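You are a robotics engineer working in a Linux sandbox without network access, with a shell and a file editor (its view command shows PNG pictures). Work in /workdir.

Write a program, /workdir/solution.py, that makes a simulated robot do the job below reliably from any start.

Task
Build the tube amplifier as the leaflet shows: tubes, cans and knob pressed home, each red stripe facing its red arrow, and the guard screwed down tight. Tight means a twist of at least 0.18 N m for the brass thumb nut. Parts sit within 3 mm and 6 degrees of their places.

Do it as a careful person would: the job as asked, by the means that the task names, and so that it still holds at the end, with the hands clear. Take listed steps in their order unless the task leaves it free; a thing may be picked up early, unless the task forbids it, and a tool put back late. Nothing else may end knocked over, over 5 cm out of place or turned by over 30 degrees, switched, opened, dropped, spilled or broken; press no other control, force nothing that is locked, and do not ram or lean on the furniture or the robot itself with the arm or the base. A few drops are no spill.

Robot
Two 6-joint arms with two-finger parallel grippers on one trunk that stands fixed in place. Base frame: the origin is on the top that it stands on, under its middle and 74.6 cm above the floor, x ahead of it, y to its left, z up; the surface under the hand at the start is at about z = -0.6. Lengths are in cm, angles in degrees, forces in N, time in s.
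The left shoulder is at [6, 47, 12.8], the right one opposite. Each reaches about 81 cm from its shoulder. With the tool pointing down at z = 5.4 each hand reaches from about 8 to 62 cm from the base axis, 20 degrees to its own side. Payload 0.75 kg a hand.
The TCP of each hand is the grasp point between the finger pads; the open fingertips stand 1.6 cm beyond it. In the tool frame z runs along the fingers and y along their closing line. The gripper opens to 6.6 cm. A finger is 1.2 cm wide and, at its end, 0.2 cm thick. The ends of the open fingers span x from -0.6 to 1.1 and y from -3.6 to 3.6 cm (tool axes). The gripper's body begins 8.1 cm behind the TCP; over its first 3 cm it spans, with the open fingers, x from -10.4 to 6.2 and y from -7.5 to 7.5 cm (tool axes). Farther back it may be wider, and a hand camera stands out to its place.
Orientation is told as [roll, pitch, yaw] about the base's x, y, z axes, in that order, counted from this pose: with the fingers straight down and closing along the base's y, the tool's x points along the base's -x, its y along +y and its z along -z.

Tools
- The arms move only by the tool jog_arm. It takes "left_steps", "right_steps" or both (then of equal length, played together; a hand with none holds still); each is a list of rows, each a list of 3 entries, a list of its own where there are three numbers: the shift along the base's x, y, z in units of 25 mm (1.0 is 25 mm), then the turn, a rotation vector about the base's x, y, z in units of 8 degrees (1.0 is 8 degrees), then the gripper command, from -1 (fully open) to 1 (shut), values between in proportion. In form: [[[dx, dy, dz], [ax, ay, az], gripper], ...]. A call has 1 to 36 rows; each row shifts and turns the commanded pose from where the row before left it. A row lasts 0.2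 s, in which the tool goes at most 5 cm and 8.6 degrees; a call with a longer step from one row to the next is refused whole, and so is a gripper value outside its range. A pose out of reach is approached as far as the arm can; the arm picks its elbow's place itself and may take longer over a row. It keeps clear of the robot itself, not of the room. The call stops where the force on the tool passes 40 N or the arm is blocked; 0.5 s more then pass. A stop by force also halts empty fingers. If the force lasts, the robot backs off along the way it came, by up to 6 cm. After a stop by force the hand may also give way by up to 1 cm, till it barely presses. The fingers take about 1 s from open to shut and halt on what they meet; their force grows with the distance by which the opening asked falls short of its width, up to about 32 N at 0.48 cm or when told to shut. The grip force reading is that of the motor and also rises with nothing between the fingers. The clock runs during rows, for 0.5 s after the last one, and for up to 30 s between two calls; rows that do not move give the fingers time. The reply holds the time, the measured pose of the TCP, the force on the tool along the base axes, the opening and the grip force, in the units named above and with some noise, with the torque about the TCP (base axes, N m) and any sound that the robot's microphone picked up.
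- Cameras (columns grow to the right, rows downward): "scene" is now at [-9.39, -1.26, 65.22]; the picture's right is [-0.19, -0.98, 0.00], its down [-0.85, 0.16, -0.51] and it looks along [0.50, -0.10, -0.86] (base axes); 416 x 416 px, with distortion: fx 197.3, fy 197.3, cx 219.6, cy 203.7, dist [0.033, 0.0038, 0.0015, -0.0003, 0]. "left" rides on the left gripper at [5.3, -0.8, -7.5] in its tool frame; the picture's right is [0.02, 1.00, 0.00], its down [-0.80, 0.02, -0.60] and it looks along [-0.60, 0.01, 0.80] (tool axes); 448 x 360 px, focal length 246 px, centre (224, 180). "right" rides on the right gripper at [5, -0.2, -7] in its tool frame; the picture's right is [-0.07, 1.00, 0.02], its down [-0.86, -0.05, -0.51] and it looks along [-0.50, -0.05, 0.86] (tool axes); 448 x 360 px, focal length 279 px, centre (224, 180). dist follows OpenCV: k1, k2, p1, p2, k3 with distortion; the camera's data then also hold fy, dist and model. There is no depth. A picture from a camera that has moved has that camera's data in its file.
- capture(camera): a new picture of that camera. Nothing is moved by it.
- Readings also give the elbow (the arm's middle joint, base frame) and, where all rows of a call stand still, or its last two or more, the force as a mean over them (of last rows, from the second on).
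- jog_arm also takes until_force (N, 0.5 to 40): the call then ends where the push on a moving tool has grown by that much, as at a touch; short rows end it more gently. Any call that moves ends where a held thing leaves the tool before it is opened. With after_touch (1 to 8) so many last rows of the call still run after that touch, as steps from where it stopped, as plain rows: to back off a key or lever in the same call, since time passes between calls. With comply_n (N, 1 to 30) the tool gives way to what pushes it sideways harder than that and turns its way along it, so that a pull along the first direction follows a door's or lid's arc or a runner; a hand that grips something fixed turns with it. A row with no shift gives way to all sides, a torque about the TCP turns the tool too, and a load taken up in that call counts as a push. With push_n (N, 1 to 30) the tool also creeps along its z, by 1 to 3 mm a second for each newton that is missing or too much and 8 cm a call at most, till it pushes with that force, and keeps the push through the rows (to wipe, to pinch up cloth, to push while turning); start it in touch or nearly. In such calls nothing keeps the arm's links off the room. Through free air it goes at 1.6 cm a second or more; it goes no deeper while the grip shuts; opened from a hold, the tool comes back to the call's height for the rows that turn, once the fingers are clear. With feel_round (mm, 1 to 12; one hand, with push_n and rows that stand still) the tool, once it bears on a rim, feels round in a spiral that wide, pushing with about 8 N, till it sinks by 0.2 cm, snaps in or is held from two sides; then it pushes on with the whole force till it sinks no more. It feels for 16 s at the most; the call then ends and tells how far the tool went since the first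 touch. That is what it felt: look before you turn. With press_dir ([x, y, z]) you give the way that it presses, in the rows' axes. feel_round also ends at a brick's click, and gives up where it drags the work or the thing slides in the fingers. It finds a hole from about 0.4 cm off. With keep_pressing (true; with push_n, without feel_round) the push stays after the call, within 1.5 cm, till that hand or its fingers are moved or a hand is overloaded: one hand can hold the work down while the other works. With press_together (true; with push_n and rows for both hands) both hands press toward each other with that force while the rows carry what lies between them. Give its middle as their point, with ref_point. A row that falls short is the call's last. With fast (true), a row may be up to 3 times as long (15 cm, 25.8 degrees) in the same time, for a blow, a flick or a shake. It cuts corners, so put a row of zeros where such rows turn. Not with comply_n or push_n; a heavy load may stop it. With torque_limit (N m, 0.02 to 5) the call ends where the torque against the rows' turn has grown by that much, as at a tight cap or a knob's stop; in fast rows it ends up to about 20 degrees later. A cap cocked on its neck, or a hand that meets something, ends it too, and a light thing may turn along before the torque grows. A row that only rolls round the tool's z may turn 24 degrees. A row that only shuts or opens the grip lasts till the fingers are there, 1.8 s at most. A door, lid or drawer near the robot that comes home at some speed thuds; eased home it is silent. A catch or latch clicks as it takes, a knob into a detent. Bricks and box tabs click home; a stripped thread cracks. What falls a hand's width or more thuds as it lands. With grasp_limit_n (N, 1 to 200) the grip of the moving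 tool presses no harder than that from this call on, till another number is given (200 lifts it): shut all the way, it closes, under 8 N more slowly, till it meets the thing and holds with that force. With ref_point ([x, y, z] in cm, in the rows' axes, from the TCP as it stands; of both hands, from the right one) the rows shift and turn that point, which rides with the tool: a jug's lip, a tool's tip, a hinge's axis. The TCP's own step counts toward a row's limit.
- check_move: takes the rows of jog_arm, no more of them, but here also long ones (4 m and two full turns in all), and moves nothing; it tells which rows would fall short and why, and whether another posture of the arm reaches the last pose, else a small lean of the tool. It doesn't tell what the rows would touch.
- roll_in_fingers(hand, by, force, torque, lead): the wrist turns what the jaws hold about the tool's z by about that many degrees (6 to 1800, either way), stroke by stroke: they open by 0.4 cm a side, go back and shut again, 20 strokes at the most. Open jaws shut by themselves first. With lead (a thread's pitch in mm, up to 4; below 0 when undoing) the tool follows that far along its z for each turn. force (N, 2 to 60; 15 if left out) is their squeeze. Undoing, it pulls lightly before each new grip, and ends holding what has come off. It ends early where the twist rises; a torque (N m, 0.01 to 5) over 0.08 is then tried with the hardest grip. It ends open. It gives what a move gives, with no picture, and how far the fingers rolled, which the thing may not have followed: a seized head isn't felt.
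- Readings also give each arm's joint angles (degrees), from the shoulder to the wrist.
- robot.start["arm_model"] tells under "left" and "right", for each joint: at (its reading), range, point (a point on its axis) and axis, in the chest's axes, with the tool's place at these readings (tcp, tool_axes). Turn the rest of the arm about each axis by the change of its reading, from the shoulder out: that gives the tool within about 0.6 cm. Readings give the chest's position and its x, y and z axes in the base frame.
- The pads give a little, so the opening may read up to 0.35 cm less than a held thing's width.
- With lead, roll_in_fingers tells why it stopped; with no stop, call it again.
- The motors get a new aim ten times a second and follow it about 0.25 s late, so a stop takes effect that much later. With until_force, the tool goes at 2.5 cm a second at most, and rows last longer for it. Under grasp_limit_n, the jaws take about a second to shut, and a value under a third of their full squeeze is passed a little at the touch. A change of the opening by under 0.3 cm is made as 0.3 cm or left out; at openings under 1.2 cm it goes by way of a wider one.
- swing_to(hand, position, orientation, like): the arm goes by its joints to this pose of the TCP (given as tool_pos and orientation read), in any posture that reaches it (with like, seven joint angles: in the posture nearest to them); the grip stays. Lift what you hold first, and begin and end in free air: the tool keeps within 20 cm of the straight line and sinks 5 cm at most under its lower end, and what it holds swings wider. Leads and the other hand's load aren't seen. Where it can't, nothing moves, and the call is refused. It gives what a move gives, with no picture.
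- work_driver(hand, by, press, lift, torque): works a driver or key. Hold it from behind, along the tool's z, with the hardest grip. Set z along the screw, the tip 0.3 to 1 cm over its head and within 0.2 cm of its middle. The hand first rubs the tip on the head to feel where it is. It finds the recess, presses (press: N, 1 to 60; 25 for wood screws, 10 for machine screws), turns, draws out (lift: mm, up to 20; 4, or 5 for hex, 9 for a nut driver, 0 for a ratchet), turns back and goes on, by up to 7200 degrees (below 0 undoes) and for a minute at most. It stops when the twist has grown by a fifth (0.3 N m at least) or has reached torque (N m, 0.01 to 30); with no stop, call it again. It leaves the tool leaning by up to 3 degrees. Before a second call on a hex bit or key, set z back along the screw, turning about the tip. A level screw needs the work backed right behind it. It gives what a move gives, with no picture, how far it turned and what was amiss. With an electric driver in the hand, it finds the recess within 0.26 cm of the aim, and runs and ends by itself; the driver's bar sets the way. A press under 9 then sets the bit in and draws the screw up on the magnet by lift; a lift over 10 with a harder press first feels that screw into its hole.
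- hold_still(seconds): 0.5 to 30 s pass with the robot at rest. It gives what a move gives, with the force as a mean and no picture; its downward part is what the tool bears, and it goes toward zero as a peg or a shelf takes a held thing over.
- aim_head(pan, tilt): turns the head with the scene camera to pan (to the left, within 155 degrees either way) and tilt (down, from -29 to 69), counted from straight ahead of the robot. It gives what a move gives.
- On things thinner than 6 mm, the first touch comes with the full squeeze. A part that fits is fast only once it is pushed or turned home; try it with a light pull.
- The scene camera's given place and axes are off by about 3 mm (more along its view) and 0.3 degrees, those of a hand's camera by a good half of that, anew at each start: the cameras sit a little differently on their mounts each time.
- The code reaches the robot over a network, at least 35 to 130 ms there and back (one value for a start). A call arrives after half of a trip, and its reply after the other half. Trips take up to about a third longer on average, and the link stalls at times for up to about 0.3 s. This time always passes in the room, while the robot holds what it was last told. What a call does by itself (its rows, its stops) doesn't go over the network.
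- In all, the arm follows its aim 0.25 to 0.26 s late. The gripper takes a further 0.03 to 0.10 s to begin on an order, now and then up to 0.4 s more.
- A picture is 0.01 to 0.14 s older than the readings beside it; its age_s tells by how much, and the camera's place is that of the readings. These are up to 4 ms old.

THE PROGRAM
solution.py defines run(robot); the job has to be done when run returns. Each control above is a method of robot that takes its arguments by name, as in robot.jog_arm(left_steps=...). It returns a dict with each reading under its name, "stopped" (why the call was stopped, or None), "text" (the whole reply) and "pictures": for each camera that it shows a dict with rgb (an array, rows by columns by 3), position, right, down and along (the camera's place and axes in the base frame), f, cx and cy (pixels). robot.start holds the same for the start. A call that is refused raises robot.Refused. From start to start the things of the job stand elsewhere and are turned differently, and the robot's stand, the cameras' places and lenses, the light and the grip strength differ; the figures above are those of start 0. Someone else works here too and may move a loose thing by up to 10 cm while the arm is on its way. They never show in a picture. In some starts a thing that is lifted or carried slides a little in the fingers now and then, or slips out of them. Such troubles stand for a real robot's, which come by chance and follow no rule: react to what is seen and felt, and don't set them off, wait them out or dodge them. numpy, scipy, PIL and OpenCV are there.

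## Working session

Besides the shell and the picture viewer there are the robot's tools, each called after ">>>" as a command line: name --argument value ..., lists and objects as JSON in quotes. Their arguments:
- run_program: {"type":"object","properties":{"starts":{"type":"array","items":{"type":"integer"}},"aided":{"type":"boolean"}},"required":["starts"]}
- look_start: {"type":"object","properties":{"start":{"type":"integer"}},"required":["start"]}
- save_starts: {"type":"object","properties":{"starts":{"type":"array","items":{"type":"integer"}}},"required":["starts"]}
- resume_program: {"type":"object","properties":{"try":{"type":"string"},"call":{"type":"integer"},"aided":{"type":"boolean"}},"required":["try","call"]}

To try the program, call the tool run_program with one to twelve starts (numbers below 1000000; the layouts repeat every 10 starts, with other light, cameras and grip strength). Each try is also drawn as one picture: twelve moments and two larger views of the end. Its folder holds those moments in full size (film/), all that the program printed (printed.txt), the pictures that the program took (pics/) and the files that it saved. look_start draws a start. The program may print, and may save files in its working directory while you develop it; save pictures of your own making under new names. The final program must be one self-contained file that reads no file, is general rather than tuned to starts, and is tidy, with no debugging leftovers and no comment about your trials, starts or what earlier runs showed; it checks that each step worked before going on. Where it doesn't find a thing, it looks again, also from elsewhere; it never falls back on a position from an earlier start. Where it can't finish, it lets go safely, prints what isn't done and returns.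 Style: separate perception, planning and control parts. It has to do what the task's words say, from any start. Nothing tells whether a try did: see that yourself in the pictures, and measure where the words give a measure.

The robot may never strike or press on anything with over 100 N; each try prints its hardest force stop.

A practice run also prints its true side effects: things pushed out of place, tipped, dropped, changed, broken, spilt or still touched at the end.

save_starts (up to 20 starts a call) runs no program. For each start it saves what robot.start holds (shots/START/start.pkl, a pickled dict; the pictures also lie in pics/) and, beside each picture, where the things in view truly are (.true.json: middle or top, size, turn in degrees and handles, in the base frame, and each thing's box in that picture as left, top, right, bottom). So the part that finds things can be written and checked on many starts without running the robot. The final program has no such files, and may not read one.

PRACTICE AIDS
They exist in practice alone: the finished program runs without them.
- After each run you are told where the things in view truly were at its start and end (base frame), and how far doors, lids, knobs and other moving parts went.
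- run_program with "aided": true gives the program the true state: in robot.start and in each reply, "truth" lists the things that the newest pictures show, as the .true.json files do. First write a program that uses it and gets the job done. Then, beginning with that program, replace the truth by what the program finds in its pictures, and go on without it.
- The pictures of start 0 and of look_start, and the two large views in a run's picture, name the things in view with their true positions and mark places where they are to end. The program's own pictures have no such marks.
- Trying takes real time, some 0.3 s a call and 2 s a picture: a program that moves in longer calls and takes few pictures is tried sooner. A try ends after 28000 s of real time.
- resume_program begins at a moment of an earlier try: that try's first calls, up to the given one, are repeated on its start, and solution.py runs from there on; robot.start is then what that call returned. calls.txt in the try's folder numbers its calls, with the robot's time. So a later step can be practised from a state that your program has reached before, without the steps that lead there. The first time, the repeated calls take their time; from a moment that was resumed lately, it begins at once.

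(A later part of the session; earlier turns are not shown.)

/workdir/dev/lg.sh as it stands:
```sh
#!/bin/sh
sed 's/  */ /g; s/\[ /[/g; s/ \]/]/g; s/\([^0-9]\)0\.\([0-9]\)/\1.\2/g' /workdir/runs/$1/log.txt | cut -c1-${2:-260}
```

>>> run_program --starts '[4,5]' --aided true

```text
start 4: the program ran to its end; ended at 590 s after 277 calls; force stops 0; side effects: wj amp guard is still touched; picture: runs/015_start4/film.png
truly, at the start (base frame, cm): amplifier chassis middle [40.2, 12.2, 8.4], turned -85.0 degrees; guard pillar middle [45.1, -14.6, 5.2], turned -15.0 degrees; guard pillar middle [43.5, -21.6, 5.2], turned -178.0 degrees; tube guard middle [26.5, -17.4, 1.8], turned 88.0 degrees; large vacuum tube middle [43.9, 31.0, 1.7], turned 31.0 degrees; large vacuum tube middle [41.0, 47.1, 1.6], turned 131.0 degrees; small vacuum tube middle [17.2, 19.8, 0.3], turned -140.0 degrees; small vacuum tube middle [15.2, 28.8, 0.3], turned -14.0 degrees; capacitor can middle [46.4, 35.9, 1.5], turned -68.0 degrees; capacitor can middle [18.1, 15.4, 0.5], turned -1.0 degrees; brass thumb nut middle [38.2, -28.1, 1.0], turned -40.0 degrees; brass thumb nut middle [32.1, -20.4, 1.0], turned 139.0 degrees; volume knob middle [24.0, 10.1, 1.1], turned 81.0 degrees; duster middle [30.9, -48.2, 0.8], its own corners [[25.2, -46.2, 0.5], [25.8, -54.3, -0.6], [39.0, -41.7, -0.6], [33.7, -34.5, -0.5]], 32% lying open; amplifier project board middle [36.9, 7.7, 0.7], turned -90.0 degrees; amplifier leaflet middle [66.2, 25.9, 13.0], turned -90.0 degrees
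truly, at the end (base frame, cm): amplifier chassis middle [40.3, 13.0, 8.4], turned -85.0 degrees; guard pillar middle [38.9, 23.3, 10.0], turned -63.0 degrees; guard pillar middle [37.5, -19.1, 0.9], turned -107.0 degrees; tube guard middle [39.8, 11.5, 18.6], turned 96.0 degrees; large vacuum tube middle [43.9, 31.6, 1.7], turned -8.0 degrees; large vacuum tube middle [41.3, 48.0, 1.6], turned 132.0 degrees; small vacuum tube middle [17.2, 19.8, 0.3], turned -140.0 degrees; small vacuum tube middle [15.2, 28.8, 0.3], turned -14.0 degrees; capacitor can middle [46.7, 36.4, 1.5], turned -68.0 degrees; capacitor can middle [18.1, 15.4, 0.5], turned -1.0 degrees; brass thumb nut middle [38.1, -27.3, 1.0], turned -40.0 degrees; brass thumb nut middle [32.0, -19.6, 1.0], turned 139.0 degrees; volume knob middle [34.6, 12.5, 6.2], turned 113.0 degrees; amplifier project board middle [36.9, 8.5, 0.7], turned -90.0 degrees; amplifier leaflet middle [66.2, 25.9, 13.0], turned -90.0 degrees; duster middle [30.9, -48.2, 0.8], its own corners [[25.2, -46.2, 0.5], [25.8, -54.3, -0.6], [39.0, -41.7, -0.6], [33.7, -34.5, -0.5]], 32% lying open

start 5: the program ran to its end; ended at 475 s after 202 calls; force stops 0; side effects: wj amp can1 is still touched; picture: runs/015_start5/film.png
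truly, at the start (base frame, cm): amplifier chassis middle [40.9, -8.7, 8.7], turned -86.0 degrees; guard pillar middle [46.6, -27.9, 5.4], turned -93.0 degrees; guard pillar middle [45.2, -37.8, 5.4], turned -92.0 degrees; tube guard middle [26.3, -33.8, 1.9], turned 90.0 degrees; large vacuum tube middle [43.8, 29.1, 1.8], turned -81.0 degrees; large vacuum tube middle [48.2, 13.3, 1.8], turned 85.0 degrees; small vacuum tube middle [19.0, 6.4, 0.8], turned -86.0 degrees; small vacuum tube middle [17.0, -9.4, 0.3], turned -76.0 degrees; capacitor can middle [42.9, 21.8, 1.5], turned 48.0 degrees; capacitor can middle [24.9, -9.3, 1.5], turned -101.0 degrees; brass thumb nut middle [17.9, -15.0, 0.1], turned -152.0 degrees; brass thumb nut middle [35.1, -40.6, 1.1], turned 2.0 degrees; volume knob middle [18.3, 3.2, 0.2], turned -13.0 degrees; amplifier project board middle [37.5, -7.7, 0.8], turned -90.0 degrees; amplifier leaflet middle [66.5, 11.6, 13.3], turned -89.0 degrees
truly, at the end (base frame, cm): amplifier chassis middle [40.9, -8.7, 8.7], turned -86.0 degrees; guard pillar middle [46.6, -27.9, 5.4], turned -93.0 degrees; guard pillar middle [45.3, -37.8, 5.4], turned -92.0 degrees; tube guard middle [26.3, -33.8, 1.9], turned 90.0 degrees; large vacuum tube middle [43.8, 29.1, 1.8], turned -81.0 degrees; large vacuum tube middle [48.2, 13.3, 1.8], turned 85.0 degrees; small vacuum tube middle [19.0, 6.5, 0.8], turned -90.0 degrees; small vacuum tube middle [17.0, -9.4, 0.3], turned -76.0 degrees; capacitor can middle [42.9, 21.8, 1.5], turned 48.0 degrees; capacitor can middle [45.3, 0.1, 11.1], turned -164.0 degrees; brass thumb nut middle [17.9, -15.0, 0.1], turned -152.0 degrees; brass thumb nut middle [35.1, -40.6, 1.1], turned 2.0 degrees; volume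 knob middle [18.3, 3.2, 0.2], turned -13.0 degrees; amplifier project board middle [37.5, -7.7, 0.8], turned -90.0 degrees; amplifier leaflet middle [66.5, 11.6, 13.3], turned -89.0 degrees; duster middle [31.1, -63.7, 0.8], its own corners [[25.4, -61.6, 0.5], [25.9, -69.7, -0.7], [39.2, -57.1, -0.7], [34.0, -49.9, -0.5]], 32% lying open
```

```bash
cd /workdir; dev/lg.sh '015*' | grep -v "^found\|^ at\|^ shut\|stripe .0" | head -170
```

```text
== knob 69 170.1 0
 confirm 1.06 [-.11 .07 .01] 3
 pick .4 left 0@[-.0,.0,1.4] 4.9 [23.94 10. .24]
 take: off [-.04 .04 -.03 -.05 -.04 .09] .86
 hold 31 [.04 .04 -.06 .03 -1.22 -0.] .62 .62 1 err [.1 -.1 -.3 1.7] [.1 -0. -.4 2.9]
 seating cost .5
 chassis [-.12 -.07 -.14 -.04 .04 -.07] .97 104
 hold 32 [-.01 .01 -0. -.04 .18 -0.] .62 .62 1 err [.2 0. -.2 -1.4] [.2 0. -.2 -1.6]
 hover [.03 0. 1.43 -.03 .19 .12] T[0. 0. 1.2] t3 y-159
 down -2 [.13 -.16 .65 -.47 .19 .02] [.5, -1.5, 16.5] T[.2 -.1 .5] t9 y-162
 down 2 [.16 -.16 .6 -.52 -.1 -.05] [3.6, -3.9, 20.9] T[.2 -.1 .5] t12 y-163
 down 6 [.1 -.09 .21 -.33 .09 .01] [2.2, -3.3, 16.2] T[.1 0. .1] t11 y-163
 released T[0. 0. -.2] t0 y-162
 top left 0@[.0,.0,2.7]
 press 2 [.03 .04 -.1] [4.2, -5.7, 11.6] T[0. 0. -.2] t0 y-162 [1.3 .2 .3] [1.1 1.3 1.7]
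 press 8 [.01 .04 -.1] [-6.4, 7.7, 6.7] T[0. 0. -.2] t0 y-162 [1.8 0. .4] [.6 -.2 -2.7]
 press 14 [-.02 .04 -.11] [-5.0, 8.1, 11.5] T[0. 0. -.2] t1 y-162 [2.4 .4 .4] [1.1 .2 -2.5]
 # 104 jog_arm 256.2 heard: snap
 press 20 [-0. .06 -.24] [4.4, -3.0, 20.1] T[0. 0. -.3] t1 y-162 [2.9 .6 .5] [2. 1.8 1.3]
 pressed T[0. 0. -.3] t0 y-162
== pillar by V1 108 260.7 8
 confirm .94 [-.05 -.06 .25] 1
 pick 1.2 left 45@[.0,-.1,3.3] 3.4 [45.06 -14.95 .35]
 take: off [.3 .04 .08 .16 .07 -.4] .84
 hold 38 [.02 .05 .12 -.05 .12 .08] .84 .82 2 err [.2 -.3 -.3 .2] [.2 -.2 -.2 .2]
 seating cost .6
 chassis [-.22 .11 -.07 .02 .01 .03] .95 109
 hover [.06 -.05 11.78 .01 -.2 0.] T[-.1 .1 11.8] t1 y29
 down -2 [.08 -.38 10.7 -.92 .14 .5] [.9, .0, 4.5] T[0. -.2 10.7] t1 y27
 down 2 [.02 -.1 10.01 .35 -.38 -.2] [2.3, -5.4, 5.3] T[-.1 .1 10.] t1 y25
 rest [-.01 -.14 .28 -.07 -.31 -.38] [2.7, -5.1, 5.7] T[0. 0. .3] t0 y23
 released T[0. 0. -.3] t0 y23
== pillar by V4 144 341.9 15
 confirm .64 [9.66 -.28 -1.] 176
 pick 5.5 right 90@[-.7,.2,7.2] 3.4 [34.93 -32.73 -.74]
 take: off [-.11 -.03 -.06 -.07 -.1 .19] .49
SETBACK the fingers did not shut on the pillar
 confirm .34 [-.27 -.17 -.1] 7
 pick 7.1 right 90@[-.6,.6,2.8] 2.0 [34.78 -32.98 -.79]
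 take: off [-.16 .07 -.05 .27 .13 -.82] .12
SETBACK the fingers did not shut on the pillar
== guard 171 402.2 21
 confirm .73 [-.03 .77 .1] 0
 pick 1.3 left 26@[.0,.0,.3] 5.8 [26.39 -16.81 1.67]
 take: off [-.1 .16 -.02 -.03 -.14 -.02] .85
 hold 51 [.02 .04 .05 -0. -.3 -.01] .46 .47 1 err [-.7 .3 -.7 -.4] [-.6 .3 -.6 -.1]
 seating cost 1.0
 chassis [.12 .05 -.04 -0. .01 .02] .45 56
 hold 52 [.01 0. 0. -.03 .07 .11] .43 .42 1 err [-.7 -.2 -.4 -.7] [-.7 -.2 -.4 -.7]
 hover [-.01 -.03 1.8 .14 -.06 .02] T[-.1 -.9 1.7] t1 y-180
 down -2 [.07 -.43 1.33 -1.25 -.98 -.15] [3.9, -.6, 11.1] T[-0. -1.2 1.3] t0 y-180
 down 2 [.08 -.43 1.31 -1.36 -1.24 -.12] [8.5, -4.8, 17.2] T[-0. -1.2 1.3] t1 y-180
 hover [.03 -.03 1.77 -.05 .11 .04] T[-0. -.8 1.7] t2 y-179
 down -2 [.24 -.35 1.34 -1.77 -.73 -.06] [4.0, -.6, 14.1] T[.2 -1.1 1.3] t0 y-180
 down 2 [.24 -.35 1.32 -1.67 -1.02 -.03] [6.5, -4.2, 19.0] T[.2 -1.2 1.3] t0 y-179
 hover [.04 -.01 1.8 .34 .37 -.17] T[.2 -.8 1.8] t2 y-180
 down -2 [.28 -.35 1.3 -1.59 -.6 .17] [5.1, -.8, 16.4] T[.4 -1.1 1.3] t0 y-179
 down 2 [.29 -.35 1.29 -1.62 -.68 .16] [7.2, -5.4, 19.0] T[.4 -1.1 1.3] t0 y-179
 hover [-0. .01 1.76 .06 -.19 .01] T[-.2 -.6 1.8] t2 y-179
 down -2 [.14 -.28 1.31 -1.4 -.58 .16] [2.9, -.2, 11.6] T[-0. -.9 1.3] t0 y-179
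 down 2 [.15 -.3 1.3 -1.56 -1.41 .16] [8.2, -6.5, 18.3] T[-0. -.9 1.3] t1 y-179
 hover [-.05 .05 1.68 .56 .33 -.06] T[-.2 -.9 1.7] t2 y-179
 down -2 [.04 -.31 1.27 -1.02 -.64 .17] [7.2, -2.5, 17.2] T[-.1 -1.3 1.3] t0 y-179
 down 2 [.04 -.31 1.27 -1.06 -1.07 .19] [8.8, -6.4, 20.5] T[-.1 -1.3 1.3] t1 y-179
SETBACK the guard did not go in
 hold 53 [.03 -0. -.07 .19 -1.48 -.27] .42 .42 1 err [-.7 -.2 -.3 1.1] [-.6 -.2 -.4 .9]
 seating cost 1.0
 chassis [.1 .06 -.05 0. .01 -0.] .38 56
 hold 54 [-0. 0. -0. .07 -.08 .01] .43 .27 1 err [-.7 -.2 -.4 .3] [-.7 -.2 -.4 .4]
 hover [.01 .03 1.73 .39 .07 -.26] T[-0. -.8 1.7] t1 y-180
 down -2 [.13 -.45 1.33 -1.5 -.95 -.12] [5.4, -.7, 14.0] T[.1 -1.3 1.3] t0 y-180
 down 2 [.14 -.46 1.33 -1.68 -1.12 -.09] [1.6, -1.3, 16.1] T[.1 -1.3 1.3] t0 y-180
 hover [.02 .01 1.86 .37 .18 -.1] T[-0. -.8 1.8] t2 y-180
 down -2 [.26 -.41 1.3 -1.47 -.73 .06] [4.5, -.9, 15.4] T[.2 -1.2 1.3] t0 y-179
 down 2 [.26 -.39 1.3 -1.52 -.89 .09] [5.9, -5.7, 18.8] T[.2 -1.2 1.3] t0 y-179
 hover [-.05 -.02 1.7 .02 .52 -.21] T[.1 -.8 1.7] t2 y-180
 down -2 [.11 -.39 1.32 -1.73 -.06 .13] [3.8, -1.0, 14.2] T[.3 -1.2 1.3] t1 y-179
 down 2 [.13 -.41 1.3 -1.65 -.52 .19] [2.7, -2.8, 17.2] T[.3 -1.2 1.3] t0 y-179
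 hover [-.03 .02 1.74 .16 -.18 .15] T[-.2 -.6 1.7] t2 y-179
 down -2 [.16 -.32 1.3 -1.81 -.89 .66] [2.8, -1.1, 10.7] T[-0. -.9 1.3] t0 y-179
 down 2 [.17 -.32 1.29 -1.8 -1.01 .64] [6.5, -6.1, 16.2] T[-0. -.9 1.3] t0 y-179
 hover [.01 .01 1.79 -.47 .03 .19] T[-.1 -1. 1.8] t1 y-179
 down -2 [.15 -.53 1.3 -1.68 -.73 .43] [6.8, -1.4, 14.7] T[-0. -1.5 1.3] t0 y-179
 down 2 [.16 -.53 1.29 -1.78 -1.19 .42] [5.2, -4.4, 16.0] T[-0. -1.5 1.3] t1 y-179
SETBACK the guard did not go in
== can C1 69 174.7 0
 confirm .72 [-.03 .05 -.08] 2
 pick 3.6 right 90@[.1,.0,1.0] 4.5 [23.24 -8.65 1.51]
 take: off [-.04 -.03 .03 -.04 .09 .11] 1.05
 seating cost inf
 pass 4.0 17@[.0,.0,3.9] [19.07 10.24 6.96]
 hold 33 [.1 -0. -.09 -0. -1.3 .03] .41 .49 2 err [-.1 .1 -0. .3] [0. .1 -.1 -.8]
 take: off [-.05 .03 -.02 -.07 0. .07] .88
 hold 36 [.16 .01 -.01 .03 -.63 .01] .55 .38 2 err [-.2 -.2 -.1 .5] [-0. -.2 -.1 .9]
 seating cost 1.3
 chassis [-.02 .04 .02 .02 .01 .1] .92 98
 hover [.02 -0. 1.22 .21 -.12 -.11] T[-0. .1 .9] t1 y-77
 down -2 [.07 -.25 .87 -.44 -.49 .22] [19.0, -19.5, 4.8] T[.1 -.1 .6] t1 y-76
 down 2 [.02 -.14 .72 -.3 -.54 -.12] [18.2, -19.2, 7.4] T[-0. 0. .4] t1 y-77
 hover [.01 .02 1.19 .5 .1 .13] T[.1 .1 .9] t1 y-76
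 down -2 [.02 -.14 .85 -.52 -.36 .61] [8.4, -8.3, .2] T[.1 0. .5] t2 y-76
 down 2 [-.03 -.05 .84 -.3 -.3 .39] [5.1, -5.0, 1.5] T[.1 .1 .5] t1 y-76
 hover [.11 -.14 1.37 -.41 -.12 -.1] T[.4 0. 1.1] t1 y-77
 down -2 [.05 -.29 .88 -1.39 -.32 .27] [17.3, -16.1, 6.6] T[.3 0. .6] t1 y-77
 down 2 [-.11 -.22 .7 -.99 -.47 .18] [13.4, -15.1, 7.8] T[.1 0. .4] t0 y-77
 hover [-.08 -0. 1.32 .06 .09 -.02] T[-.2 .3 .9] t1 y-78
 down -2 [.08 -.18 .95 -1.07 -.57 .23] [17.2, -16.9, 5.0] T[-0. .2 .5] t3 y-78
 down 2 [.03 -.1 .9 -.7 -.76 .09] [9.9, -11.0, 3.6] T[-.1 .2 .5] t2 y-78
 hover [-.02 .02 1.28 -.02 -.3 .02] T[-.1 0. .9] t2 y-78
 down -2 [-.01 -.3 1.07 -1.14 -.45 .37] [13.1, -13.4, 5.0] T[-.1 -.3 .7] t2 y-78
 down 2 [-.01 -.3 1.07 -1.06 -.84 .22] [6.4, -8.0, 5.0] T[-.1 -.3 .7] t3 y-78
SETBACK the can C1 did not go in
 hold 39 [-.06 .01 .11 -.01 .35 -0.] .47 .46 2 err [-0. -.2 -.2 .8] [-.1 -.2 -.1 .6]
 seating cost 1.3
 chassis [.01 .02 .01 .02 .01 .06] .89 104
 hover [-.05 -0. 1.21 .34 -.04 -.21] T[-0. .1 .9] t1 y-78
 down -2 [-.17 -.13 .88 -.57 -.38 -.18] [18.4, -18.6, 5.2] T[-.1 0. .6] t2 y-78
 down 2 [-.19 -.04 .81 -.56 -.51 -.2] [18.2, -19.0, 6.3] T[-.2 .1 .5] t2 y-78
 hover [-0. -.02 1.27 .07 .02 .08] T[-0. 0. 1.] t2 y-78
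 down -2 [.12 -.18 .88 -.67 -.26 .39] [16.2, -15.2, 5.4] T[.1 -.1 .6] t2 y-78
 down 2 [.06 -.06 .69 -.45 -.21 .46] [16.1, -16.1, 8.5] T[.1 0. .4] t1 y-78
 hover [.07 -.12 1.38 -.08 .46 -.12] T[.3 0. 1.1] t1 y-78
 down -2 [.06 -.23 .88 -.74 .25 .05] [18.1, -16.4, 6.9] T[.3 -.1 .6] t1 y-78
 down 2 [-0. -.2 .85 -.59 -.04 .03] [9.2, -8.9, 6.1] T[.2 -.1 .5] t1 y-78
 hover [.05 -.08 .87 .39 .48 -.07] T[-0. .2 .6] t1 y-78
 down -2 [.07 -.23 .84 -.51 .04 .19] [18.8, -17.7, 3.6] T[-0. .1 .6] t1 y-78
 down 2 [.02 -.1 .8 -.27 -.01 -.18] [18.0, -19.2, 6.6] T[-.1 .2 .5] t1 y-78
 hover [.17 -.15 .9 -.18 .15 .32] T[.1 -.2 .6] t1 y-78
 down -2 [.13 -.12 .88 -.56 .07 .51] [18.5, -18.1, 5.4] T[-0. -.2 .6] t1 y-78
 down 2 [.12 -.09 .82 -.65 -.03 .54] [15.4, -17.6, 6.7] T[-0. -.1 .5] t1 y-78
SETBACK the can C1 did not go in
```

```bash
cd /workdir && wc -l src/*.py && cat build.sh && cat src/00_head.py src/10_geometry.py src/20_shapes.py src/22_robot.py
```

```text
    19 src/00_head.py
   188 src/10_geometry.py
   140 src/20_shapes.py
    48 src/22_robot.py
   269 src/24_kit.py
    23 src/25_seats.py
    77 src/26_world.py
   186 src/30_vision.py
   235 src/32_finding.py
    65 src/35_calibration.py
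    78 src/50_routes.py
   283 src/52_grasps.py
   184 src/60_control.py
    37 src/62_rig.py
   224 src/70_lookout.py
   174 src/80_handling.py
   113 src/85_fitting.py
  2343 total
#!/bin/sh
cd /workdir
python3 - "$@" <<'PY'
import sys, glob
parts=[open(f).read().strip('\n') for f in sorted(glob.glob('src/*.py'))+sys.argv[1:]]
open('solution.py','w').write('\n\n\n'.join(parts)+'\n')
open('dev/lib.py','w').write('\n\n\n'.join(parts[:len(glob.glob('src/*.py'))])+'\n')
compile(open('solution.py').read(),'solution.py','exec')
PY
"""Builds the tube amplifier: cans, large tubes, small tubes, knob, pillars, guard, thumb nuts.

Lengths are in cm, angles in degrees, forces in N. A pose is a 4 x 4 matrix.
"""
import itertools
from collections import namedtuple
from dataclasses import dataclass, field
from functools import lru_cache

import cv2
import numpy as np
from scipy.optimize import least_squares
from scipy.sparse.csgraph import dijkstra
from scipy.spatial.distance import cdist
from scipy.spatial.transform import Rotation


class Setback(Exception):
    """A step did not work out; the caller looks again and tries anew."""
# ======================================================================================
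# Geometry and kinematics
# ======================================================================================

X, Y, Z = np.eye(3)
HANDS = ("left", "right")


def norm(v):
    return np.linalg.norm(v, axis=-1)


def unit(v):
    v = np.asarray(v, float)
    return v / np.maximum(norm(v), 1e-9)[..., None]


def dot(a, b):
    return (a * b).sum(-1)


def wrap(degrees):
    return (degrees + 180.0) % 360.0 - 180.0


def heading(v):
    return np.degrees(np.arctan2(v[..., 1], v[..., 0]))


def angle_between(a, b):
    return np.degrees(np.arccos(np.clip(dot(unit(a), unit(b)), -1, 1)))


def shift(x=0.0, y=0.0, z=0.0):
    """Pure translations; the arguments broadcast."""
    offset = np.stack(np.broadcast_arrays(x, y, z), -1)
    out = np.tile(np.eye(4), offset.shape[:-1] + (1, 1))
    out[..., :3, 3] = offset
    return out


def shift_by(offset):
    return shift(*np.moveaxis(np.asarray(offset, float), -1, 0))


def turn(axis, degrees):
    """Pure rotations about the axis named "x", "y" or "z"."""
    angle = np.radians(np.asarray(degrees, float))
    i, j = {"x": (1, 2), "y": (2, 0), "z": (0, 1)}[axis]
    out = np.tile(np.eye(4), angle.shape + (1, 1))
    out[..., i, i] = out[..., j, j] = np.cos(angle)
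    out[..., j, i] = np.sin(angle)
    out[..., i, j] = -np.sin(angle)
    return out


def twist(step):
    """The pose made of a shift (first three numbers) and a rotation vector (last three)."""
    step = np.asarray(step, float)
    out = shift_by(step[..., :3])
    out[..., :3, :3] = Rotation.from_rotvec(step[..., 3:], degrees=True).as_matrix()
    return out


def untwist(pose):
    spin = Rotation.from_matrix(pose[..., :3, :3]).as_rotvec(degrees=True)
    return np.concatenate([pose[..., :3, 3], spin], -1)


def inverse(pose):
    out = np.array(pose)
    out[..., :3, :3] = np.swapaxes(pose[..., :3, :3], -1, -2)
    out[..., :3, 3:] = -out[..., :3, :3] @ pose[..., :3, 3:]
    return out


def sized(pose, scale):
    """A pose within a thing that is this many times its nominal size."""
    out = np.array(pose)
    out[..., :3, 3] *= scale
    return out


def apply(pose, points):
    """Points (n, 3) or one point, carried by one pose or by a stack of poses."""
    points = np.asarray(points, float)
    if points.ndim == 1:
        return pose[..., :3, :3] @ points + pose[..., :3, 3]
    return points @ np.swapaxes(pose[..., :3, :3], -1, -2) + pose[..., None, :3, 3]


def origin(pose):
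    return pose[..., :3, 3]


def axis_of(pose):
    return pose[..., :3, 2]


def frame(point, z_axis, x_hint):
    """The pose at a point with this z axis and its x axis nearest to the hint."""
    z_axis = unit(z_axis)
    y_axis = unit(np.cross(z_axis, x_hint))
    out = shift_by(point)
    out[:3, :3] = np.column_stack([np.cross(y_axis, z_axis), y_axis, z_axis])
    return out


def grid(*ranges):
    """All combinations of the given values, as one flat array for each range."""
    return [values.ravel() for values in np.meshgrid(*ranges, indexing="ij")]


class Kinematics:
    """One arm. Joint angles are true ones; the motors read them with an offset."""

    UPPER_ARM = (5.955, 30.0)
    FOREARM = 30.0
    HAND = 19.97
    LOW = np.array([-170.0, -98.0, 19.0, -170.0, 12.0, -171.0])
    HIGH = np.array([170.0, 67.0, 172.0, 170.0, 119.0, 171.0])
    # link, mass in kg, centre of mass in the link's frame
    MASSES = ((1, 0.79, (2, 0, 20.6)), (2, 0.32, (0, 0, 10.5)), (3, 0.41, (0, 0, -4.9)),
              (4, 0.115, (0, 0, 4.7)), (5, 0.6, (-1.0, 0, -9.0)))

    def __init__(self, hand, start):
        self.side = 1.0 if hand == "right" else -1.0
        self.shoulder = np.array(start["arm_model"][hand]["point"][1]) + [0, 0, 12.8]
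        self.offset = np.zeros(6)
        self.foot = shift_by(self.shoulder)

    def links(self, q):
        """Poses of turret, upper arm, forearm, forearm's end, wrist and tool."""
        q = np.moveaxis(np.asarray(q, float), -1, 0)
        turret = self.foot @ turn("z", self.side * q[0])
        upper = turret @ turn("y", q[1])
        fore = upper @ shift(self.UPPER_ARM[0], 0, self.UPPER_ARM[1]) @ turn("y", q[2])
        end = fore @ shift(z=self.FOREARM) @ turn("z", self.side * q[3])
        wrist = end @ turn("y", q[4])
        tool = wrist @ shift(z=self.HAND) @ turn("z", self.side * q[5])
        return turret, upper, fore, end, wrist, tool

    def tool(self, q):
        return self.links(q)[5]

    def joints(self, tool):
        """Joint angles for tool poses; NaN where the wrist is out of reach."""
        tool = inverse(self.foot) @ tool
        reach = origin(tool) - self.HAND * axis_of(tool)
        swing, radius = heading(reach), norm(reach[..., :2])
        upper, kink = np.hypot(*self.UPPER_ARM), np.arctan2(*self.UPPER_ARM)
        cosine = (dot(reach, reach) - upper ** 2 - self.FOREARM ** 2) / (2 * upper * self.FOREARM)
        bend = np.arccos(np.where(np.abs(cosine) <= 1, cosine, np.nan))
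        lean = np.arctan2(radius, reach[..., 2]) - np.arctan2(
            self.FOREARM * np.sin(bend), upper + self.FOREARM * np.cos(bend))
        rest = turn("y", -np.degrees(lean + bend)) @ turn("z", -swing) @ tool
        return np.stack([
            self.side * swing, np.degrees(lean - kink), np.degrees(bend + kink),
            self.side * heading(rest[..., :3, 2]),
            np.degrees(np.arccos(np.clip(rest[..., 2, 2], -1, 1))),
            self.side * np.degrees(np.arctan2(rest[..., 2, 1], -rest[..., 2, 0]))], -1)

    def slack(self, q):
        """Degrees left to the nearest joint limit; negative where out of reach."""
        motors = q - self.offset
        return np.nan_to_num(np.minimum(motors - self.LOW, self.HIGH - motors).min(-1), nan=-99.0)

    def jacobian(self, q, point=None):
        """Shift of a point on the tool (cm) and turn of the tool (rad) for a radian of each joint."""
        links = self.links(q)
        point = origin(links[5]) if point is None else point
        axes = np.array([link[:3, 1] if j in (1, 2, 4) else self.side * link[:3, 2]
                         for j, link in enumerate(links)])
        levers = point - np.array([origin(link) for link in links])
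        return np.vstack([np.cross(axes, levers).T, axes.T])

    def weight_torques(self, q):
        """What the arm's own weight puts on each joint, in N m."""
        links = self.links(q)
        torques = np.zeros(np.shape(q))
        for carrier, mass, centre in self.MASSES:
            place = apply(links[carrier], centre)
            for j in range(1, carrier + 1):
                axis = links[j][..., :3, 1] if j in (1, 2, 4) else self.side * axis_of(links[j])
                lever = place - origin(links[j])
                torques[..., j] += 0.0981 * mass * (lever[..., 0] * axis[..., 1]
                                                    - lever[..., 1] * axis[..., 0])
        return torques
# ======================================================================================
# Models: edges and solids
# ======================================================================================

# Edge samples of a shape. Across an edge, along `outward`, the picture grows in `colour`, which
# weighs red, green, blue and chroma; a colour of zeros stands for any change.
Edges = namedtuple("Edges", "points tangents outward colour")

ANY_COLOUR = np.zeros(4)
BRIGHT = np.array([0.33, 0.33, 0.33, 0.0])


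class Finish:
    """A kind of surface: the colour by which it stands out, and its shades from dim to bright."""

    def __init__(self, contrast, tolerance, *shades):
        self.contrast = np.array(contrast, float)
        colours = np.column_stack(grid(*[np.arange(2, 256, 4, dtype=np.float32)] * 3))
        misses = []
        for dim, bright in zip(np.array(shades), np.array(shades[1:])):
            share = np.clip((colours - dim) @ (bright - dim) / np.sum((bright - dim) ** 2), 0, 1)
            misses.append(norm(colours - dim - share[:, None] * (bright - dim)))
        spread = tolerance * (0.5 + colours.mean(1) / 200)
        self.chances = (1 / (1 + (np.min(misses, 0) / spread) ** 4)).astype(np.float32).reshape(64, 64, 64)

    def chance(self, rgb):
        """How well colours agree with this finish, from 0 to 1."""
        return self.chances[tuple(np.moveaxis(np.clip(rgb[..., :3], 0, 255).astype(int) // 4, -1, 0))]


def join(edges):
    return Edges(*map(np.concatenate, zip(*edges)))


def choose(edges, keep):
    return Edges(*(values[keep] for values in edges))


def line_edge(start, end, outward, colour, count):
    start, end = np.asarray(start, float), np.asarray(end, float)
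    points = start + (np.arange(count)[:, None] + 0.5) / count * (end - start)
    return Edges(points, *(np.tile(v, (count, 1)).astype(float)
                           for v in (unit(end - start), outward, colour)))


def circle_edge(centre, radius, colour, count):
    outward = turn("z", np.arange(count) * 360.0 / count)[:, :3, 0]
    return Edges(centre + radius * outward, np.cross(Z, outward), outward,
                 np.tile(colour, (count, 1)))


def facing(edges, eye):
    """Cosine between each edge's outward direction and the way to the eye."""
    return dot(unit(eye - edges.points), edges.outward)


def hole_edges(centre, radius, depth, colour, count, eye):
    """The outline of what shows through an upright hole whose top rim is at `centre`."""
    rims = [np.asarray(centre, float), np.asarray(centre, float) - depth * Z]
    edges = []
    for rim, other in (rims, rims[::-1]):
        edge = circle_edge(rim, radius, colour, count)
        rays = eye - edge.points
        crossing = edge.points + rays * ((other[2] - rim[2]) / rays[:, 2:])
        edges.append(choose(edge, norm(crossing - other) < radius))
    return join(edges)


@dataclass
class Solid:
    """A box, or a cylinder about its z axis, given by its middle and its half sizes."""
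    pose: np.ndarray
    half: np.ndarray
    round: bool = False

    def moved(self, pose):
        return Solid(pose @ self.pose, self.half, self.round)

    def scaled(self, scale):
        return Solid(sized(self.pose, scale), self.half * scale, self.round)

    def grown(self, margin):
        return Solid(self.pose, self.half + margin, self.round)

    def distance(self, points):
        local = np.abs((points - origin(self.pose)) @ self.pose[:3, :3])
        x, y, z = np.moveaxis(local, -1, 0)
        beyond = ([np.hypot(x, y) - self.half[0]] if self.round
                  else [x - self.half[0], y - self.half[1]]) + [z - self.half[2]]
        outside = np.sqrt(sum(np.maximum(d, 0) ** 2 for d in beyond))
        return outside + np.minimum(np.maximum.reduce(beyond), 0)

    def hides(self, points, eye):
        """Which of the points cannot be seen from the eye."""
        starts = (points - origin(self.pose)) @ self.pose[:3, :3]
        rays = (eye - points) @ self.pose[:3, :3]
        rays[np.abs(rays) < 1e-9] = 1e-9
        near, far = np.sort([(-self.half - starts) / rays, (self.half - starts) / rays], axis=0)
        if self.round:
            square = dot(rays[:, :2], rays[:, :2])
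            middle = -dot(starts[:, :2], rays[:, :2]) / square
            spread = middle ** 2 - (dot(starts[:, :2], starts[:, :2]) - self.half[0] ** 2) / square
            chord = np.sign(spread) * np.sqrt(np.abs(spread))
            near[:, 0], far[:, 0] = middle - chord, middle + chord
        return np.minimum(far.min(1), 1) > np.maximum(near.max(1), 0)


def box(low, high):
    low, high = np.asarray(low, float), np.asarray(high, float)
    return Solid(shift_by((low + high) / 2), (high - low) / 2)


def post(x, y, radius, bottom, top):
    return Solid(shift(x, y, (bottom + top) / 2), np.array([radius, radius, (top - bottom) / 2]), True)


def carry(pose, balls):
    """Balls carried by one pose or by a stack of poses."""
    centres = apply(pose, balls[:, :3])
    return np.concatenate([centres, np.broadcast_to(balls[:, 3:], centres.shape[:-1] + (1,))], -1)


def clearance(balls, solids, enough=3.0):
    """For each set of balls, the least gap to the solids; gaps beyond `enough` count as that."""
    gaps = np.full(balls.shape[:-1], enough).ravel()
    centres, radii = balls.reshape(-1, 4)[:, :3], balls.reshape(-1, 4)[:, 3]
    columns, reach = np.ascontiguousarray(centres.T), radii + enough
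    for solid in solids:
        near = np.arange(len(radii))
        for k in (2, 1, 0):
            extent = np.abs(solid.pose[k, :3]) @ solid.half
            near = near[np.abs(columns[k, near] - solid.pose[k, 3]) < extent + reach[near]]
        gaps[near] = np.minimum(gaps[near], solid.distance(centres[near]) - radii[near])
    return gaps.reshape(balls.shape[:-1]).min(-1)


def beam(start, end, radius):
    along = np.asarray(end, float) - start
    return Solid(frame((np.asarray(start) + end) / 2, along, [0.31, 0.57, 0.76]),
                 np.array([radius, radius, norm(along) / 2 + radius]), True)
# ======================================================================================
# Models: the robot
# ======================================================================================

FULL_OPENING = 6.6
PARKED = np.array([0.0, -25.0, 95.0, 0.0, 100.0, 0.0])
# cross-sections of a finger in the tool frame: z, least and greatest x, thickness
FINGER = np.array([[1.6, -0.2, 1.0, 0.25], [0.0, -0.8, 1.4, 0.8], [-2.0, -1.6, 2.0, 1.65],
                   [-4.6, -2.7, 2.8, 2.6], [-7.5, -2.0, 2.0, 2.6]])
FINGER_MIDDLE = 0.3
# balls (x, y, z, radius) that cover a link with some room to spare
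PALM_BALLS = np.array([[x, y, -10.0, 2.4] for x in (-1.1, 1.1) for y in (-6.3, -3.8, -1.3, 1.3, 3.8, 6.3)]
                      + [[5.0, -0.4, -8.2, 2.0], [-4.5, 0, -11.5, 2.6], [-8.2, -1.1, -11.2, 3.2],
                         [-8.2, 1.1, -11.2, 3.2], [0, 0, -13.0, 4.6], [0, 0, -17.0, 4.6], [0, 0, -20.0, 4.6]])
PALM = box([-10.4, -7.5, -14], [6.5, 7.5, -7])
FOREARM_BALLS = np.array([[0, 0, z, 4.6] for z in np.arange(0.0, 27.0, 4.3)])


def finger_corners(opening, side):
    return np.array([[x, side * (opening / 2 + y), z]
                     for z, low, high, thickness in FINGER[:4] for x in (low, high) for y in (0, thickness)])


def finger_balls(opening):
    balls = []
    for z in (1.42, 1.0, 0.45, -0.25, -1.2, -2.4, -4.2, -6.2):
        low, high, thickness = (np.interp(-z, -FINGER[:, 0], FINGER[:, k]) for k in (1, 2, 3))
        radius = thickness / 2
        balls += [[x, side * (opening / 2 + radius), z, radius * 1.1] for side in (-1, 1)
                  for x in np.linspace(low + radius * 0.8, high - radius * 0.8, 3)]
    return np.array(balls)


def hand_balls(opening):
    return np.concatenate([finger_balls(opening), PALM_BALLS])


def arm_solids(kinematics, q):
    """A roomy hull of an arm, for the other one to keep clear of."""
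    _, upper, fore, _, wrist, tool = kinematics.links(q)
    hand = [box([-4, -7.5, -7], [4, 7.5, 3]), PALM.grown(1.0)]
    return [beam(origin(upper), origin(fore), 7), beam(origin(fore), origin(wrist), 5.5),
            beam(origin(wrist), apply(tool, -12 * Z), 5.5)] + [solid.moved(tool) for solid in hand]


# the head's post and the turrets of the arms
STAND = [post(-2, 0, 7, -2, 5), post(-3, 0, 7, 5, 80)] + [
    solid for y in (-47, 47) for solid in (post(6, y, 9.0, -2, 2.2), post(6, y, 7.5, 0, 17))]
```

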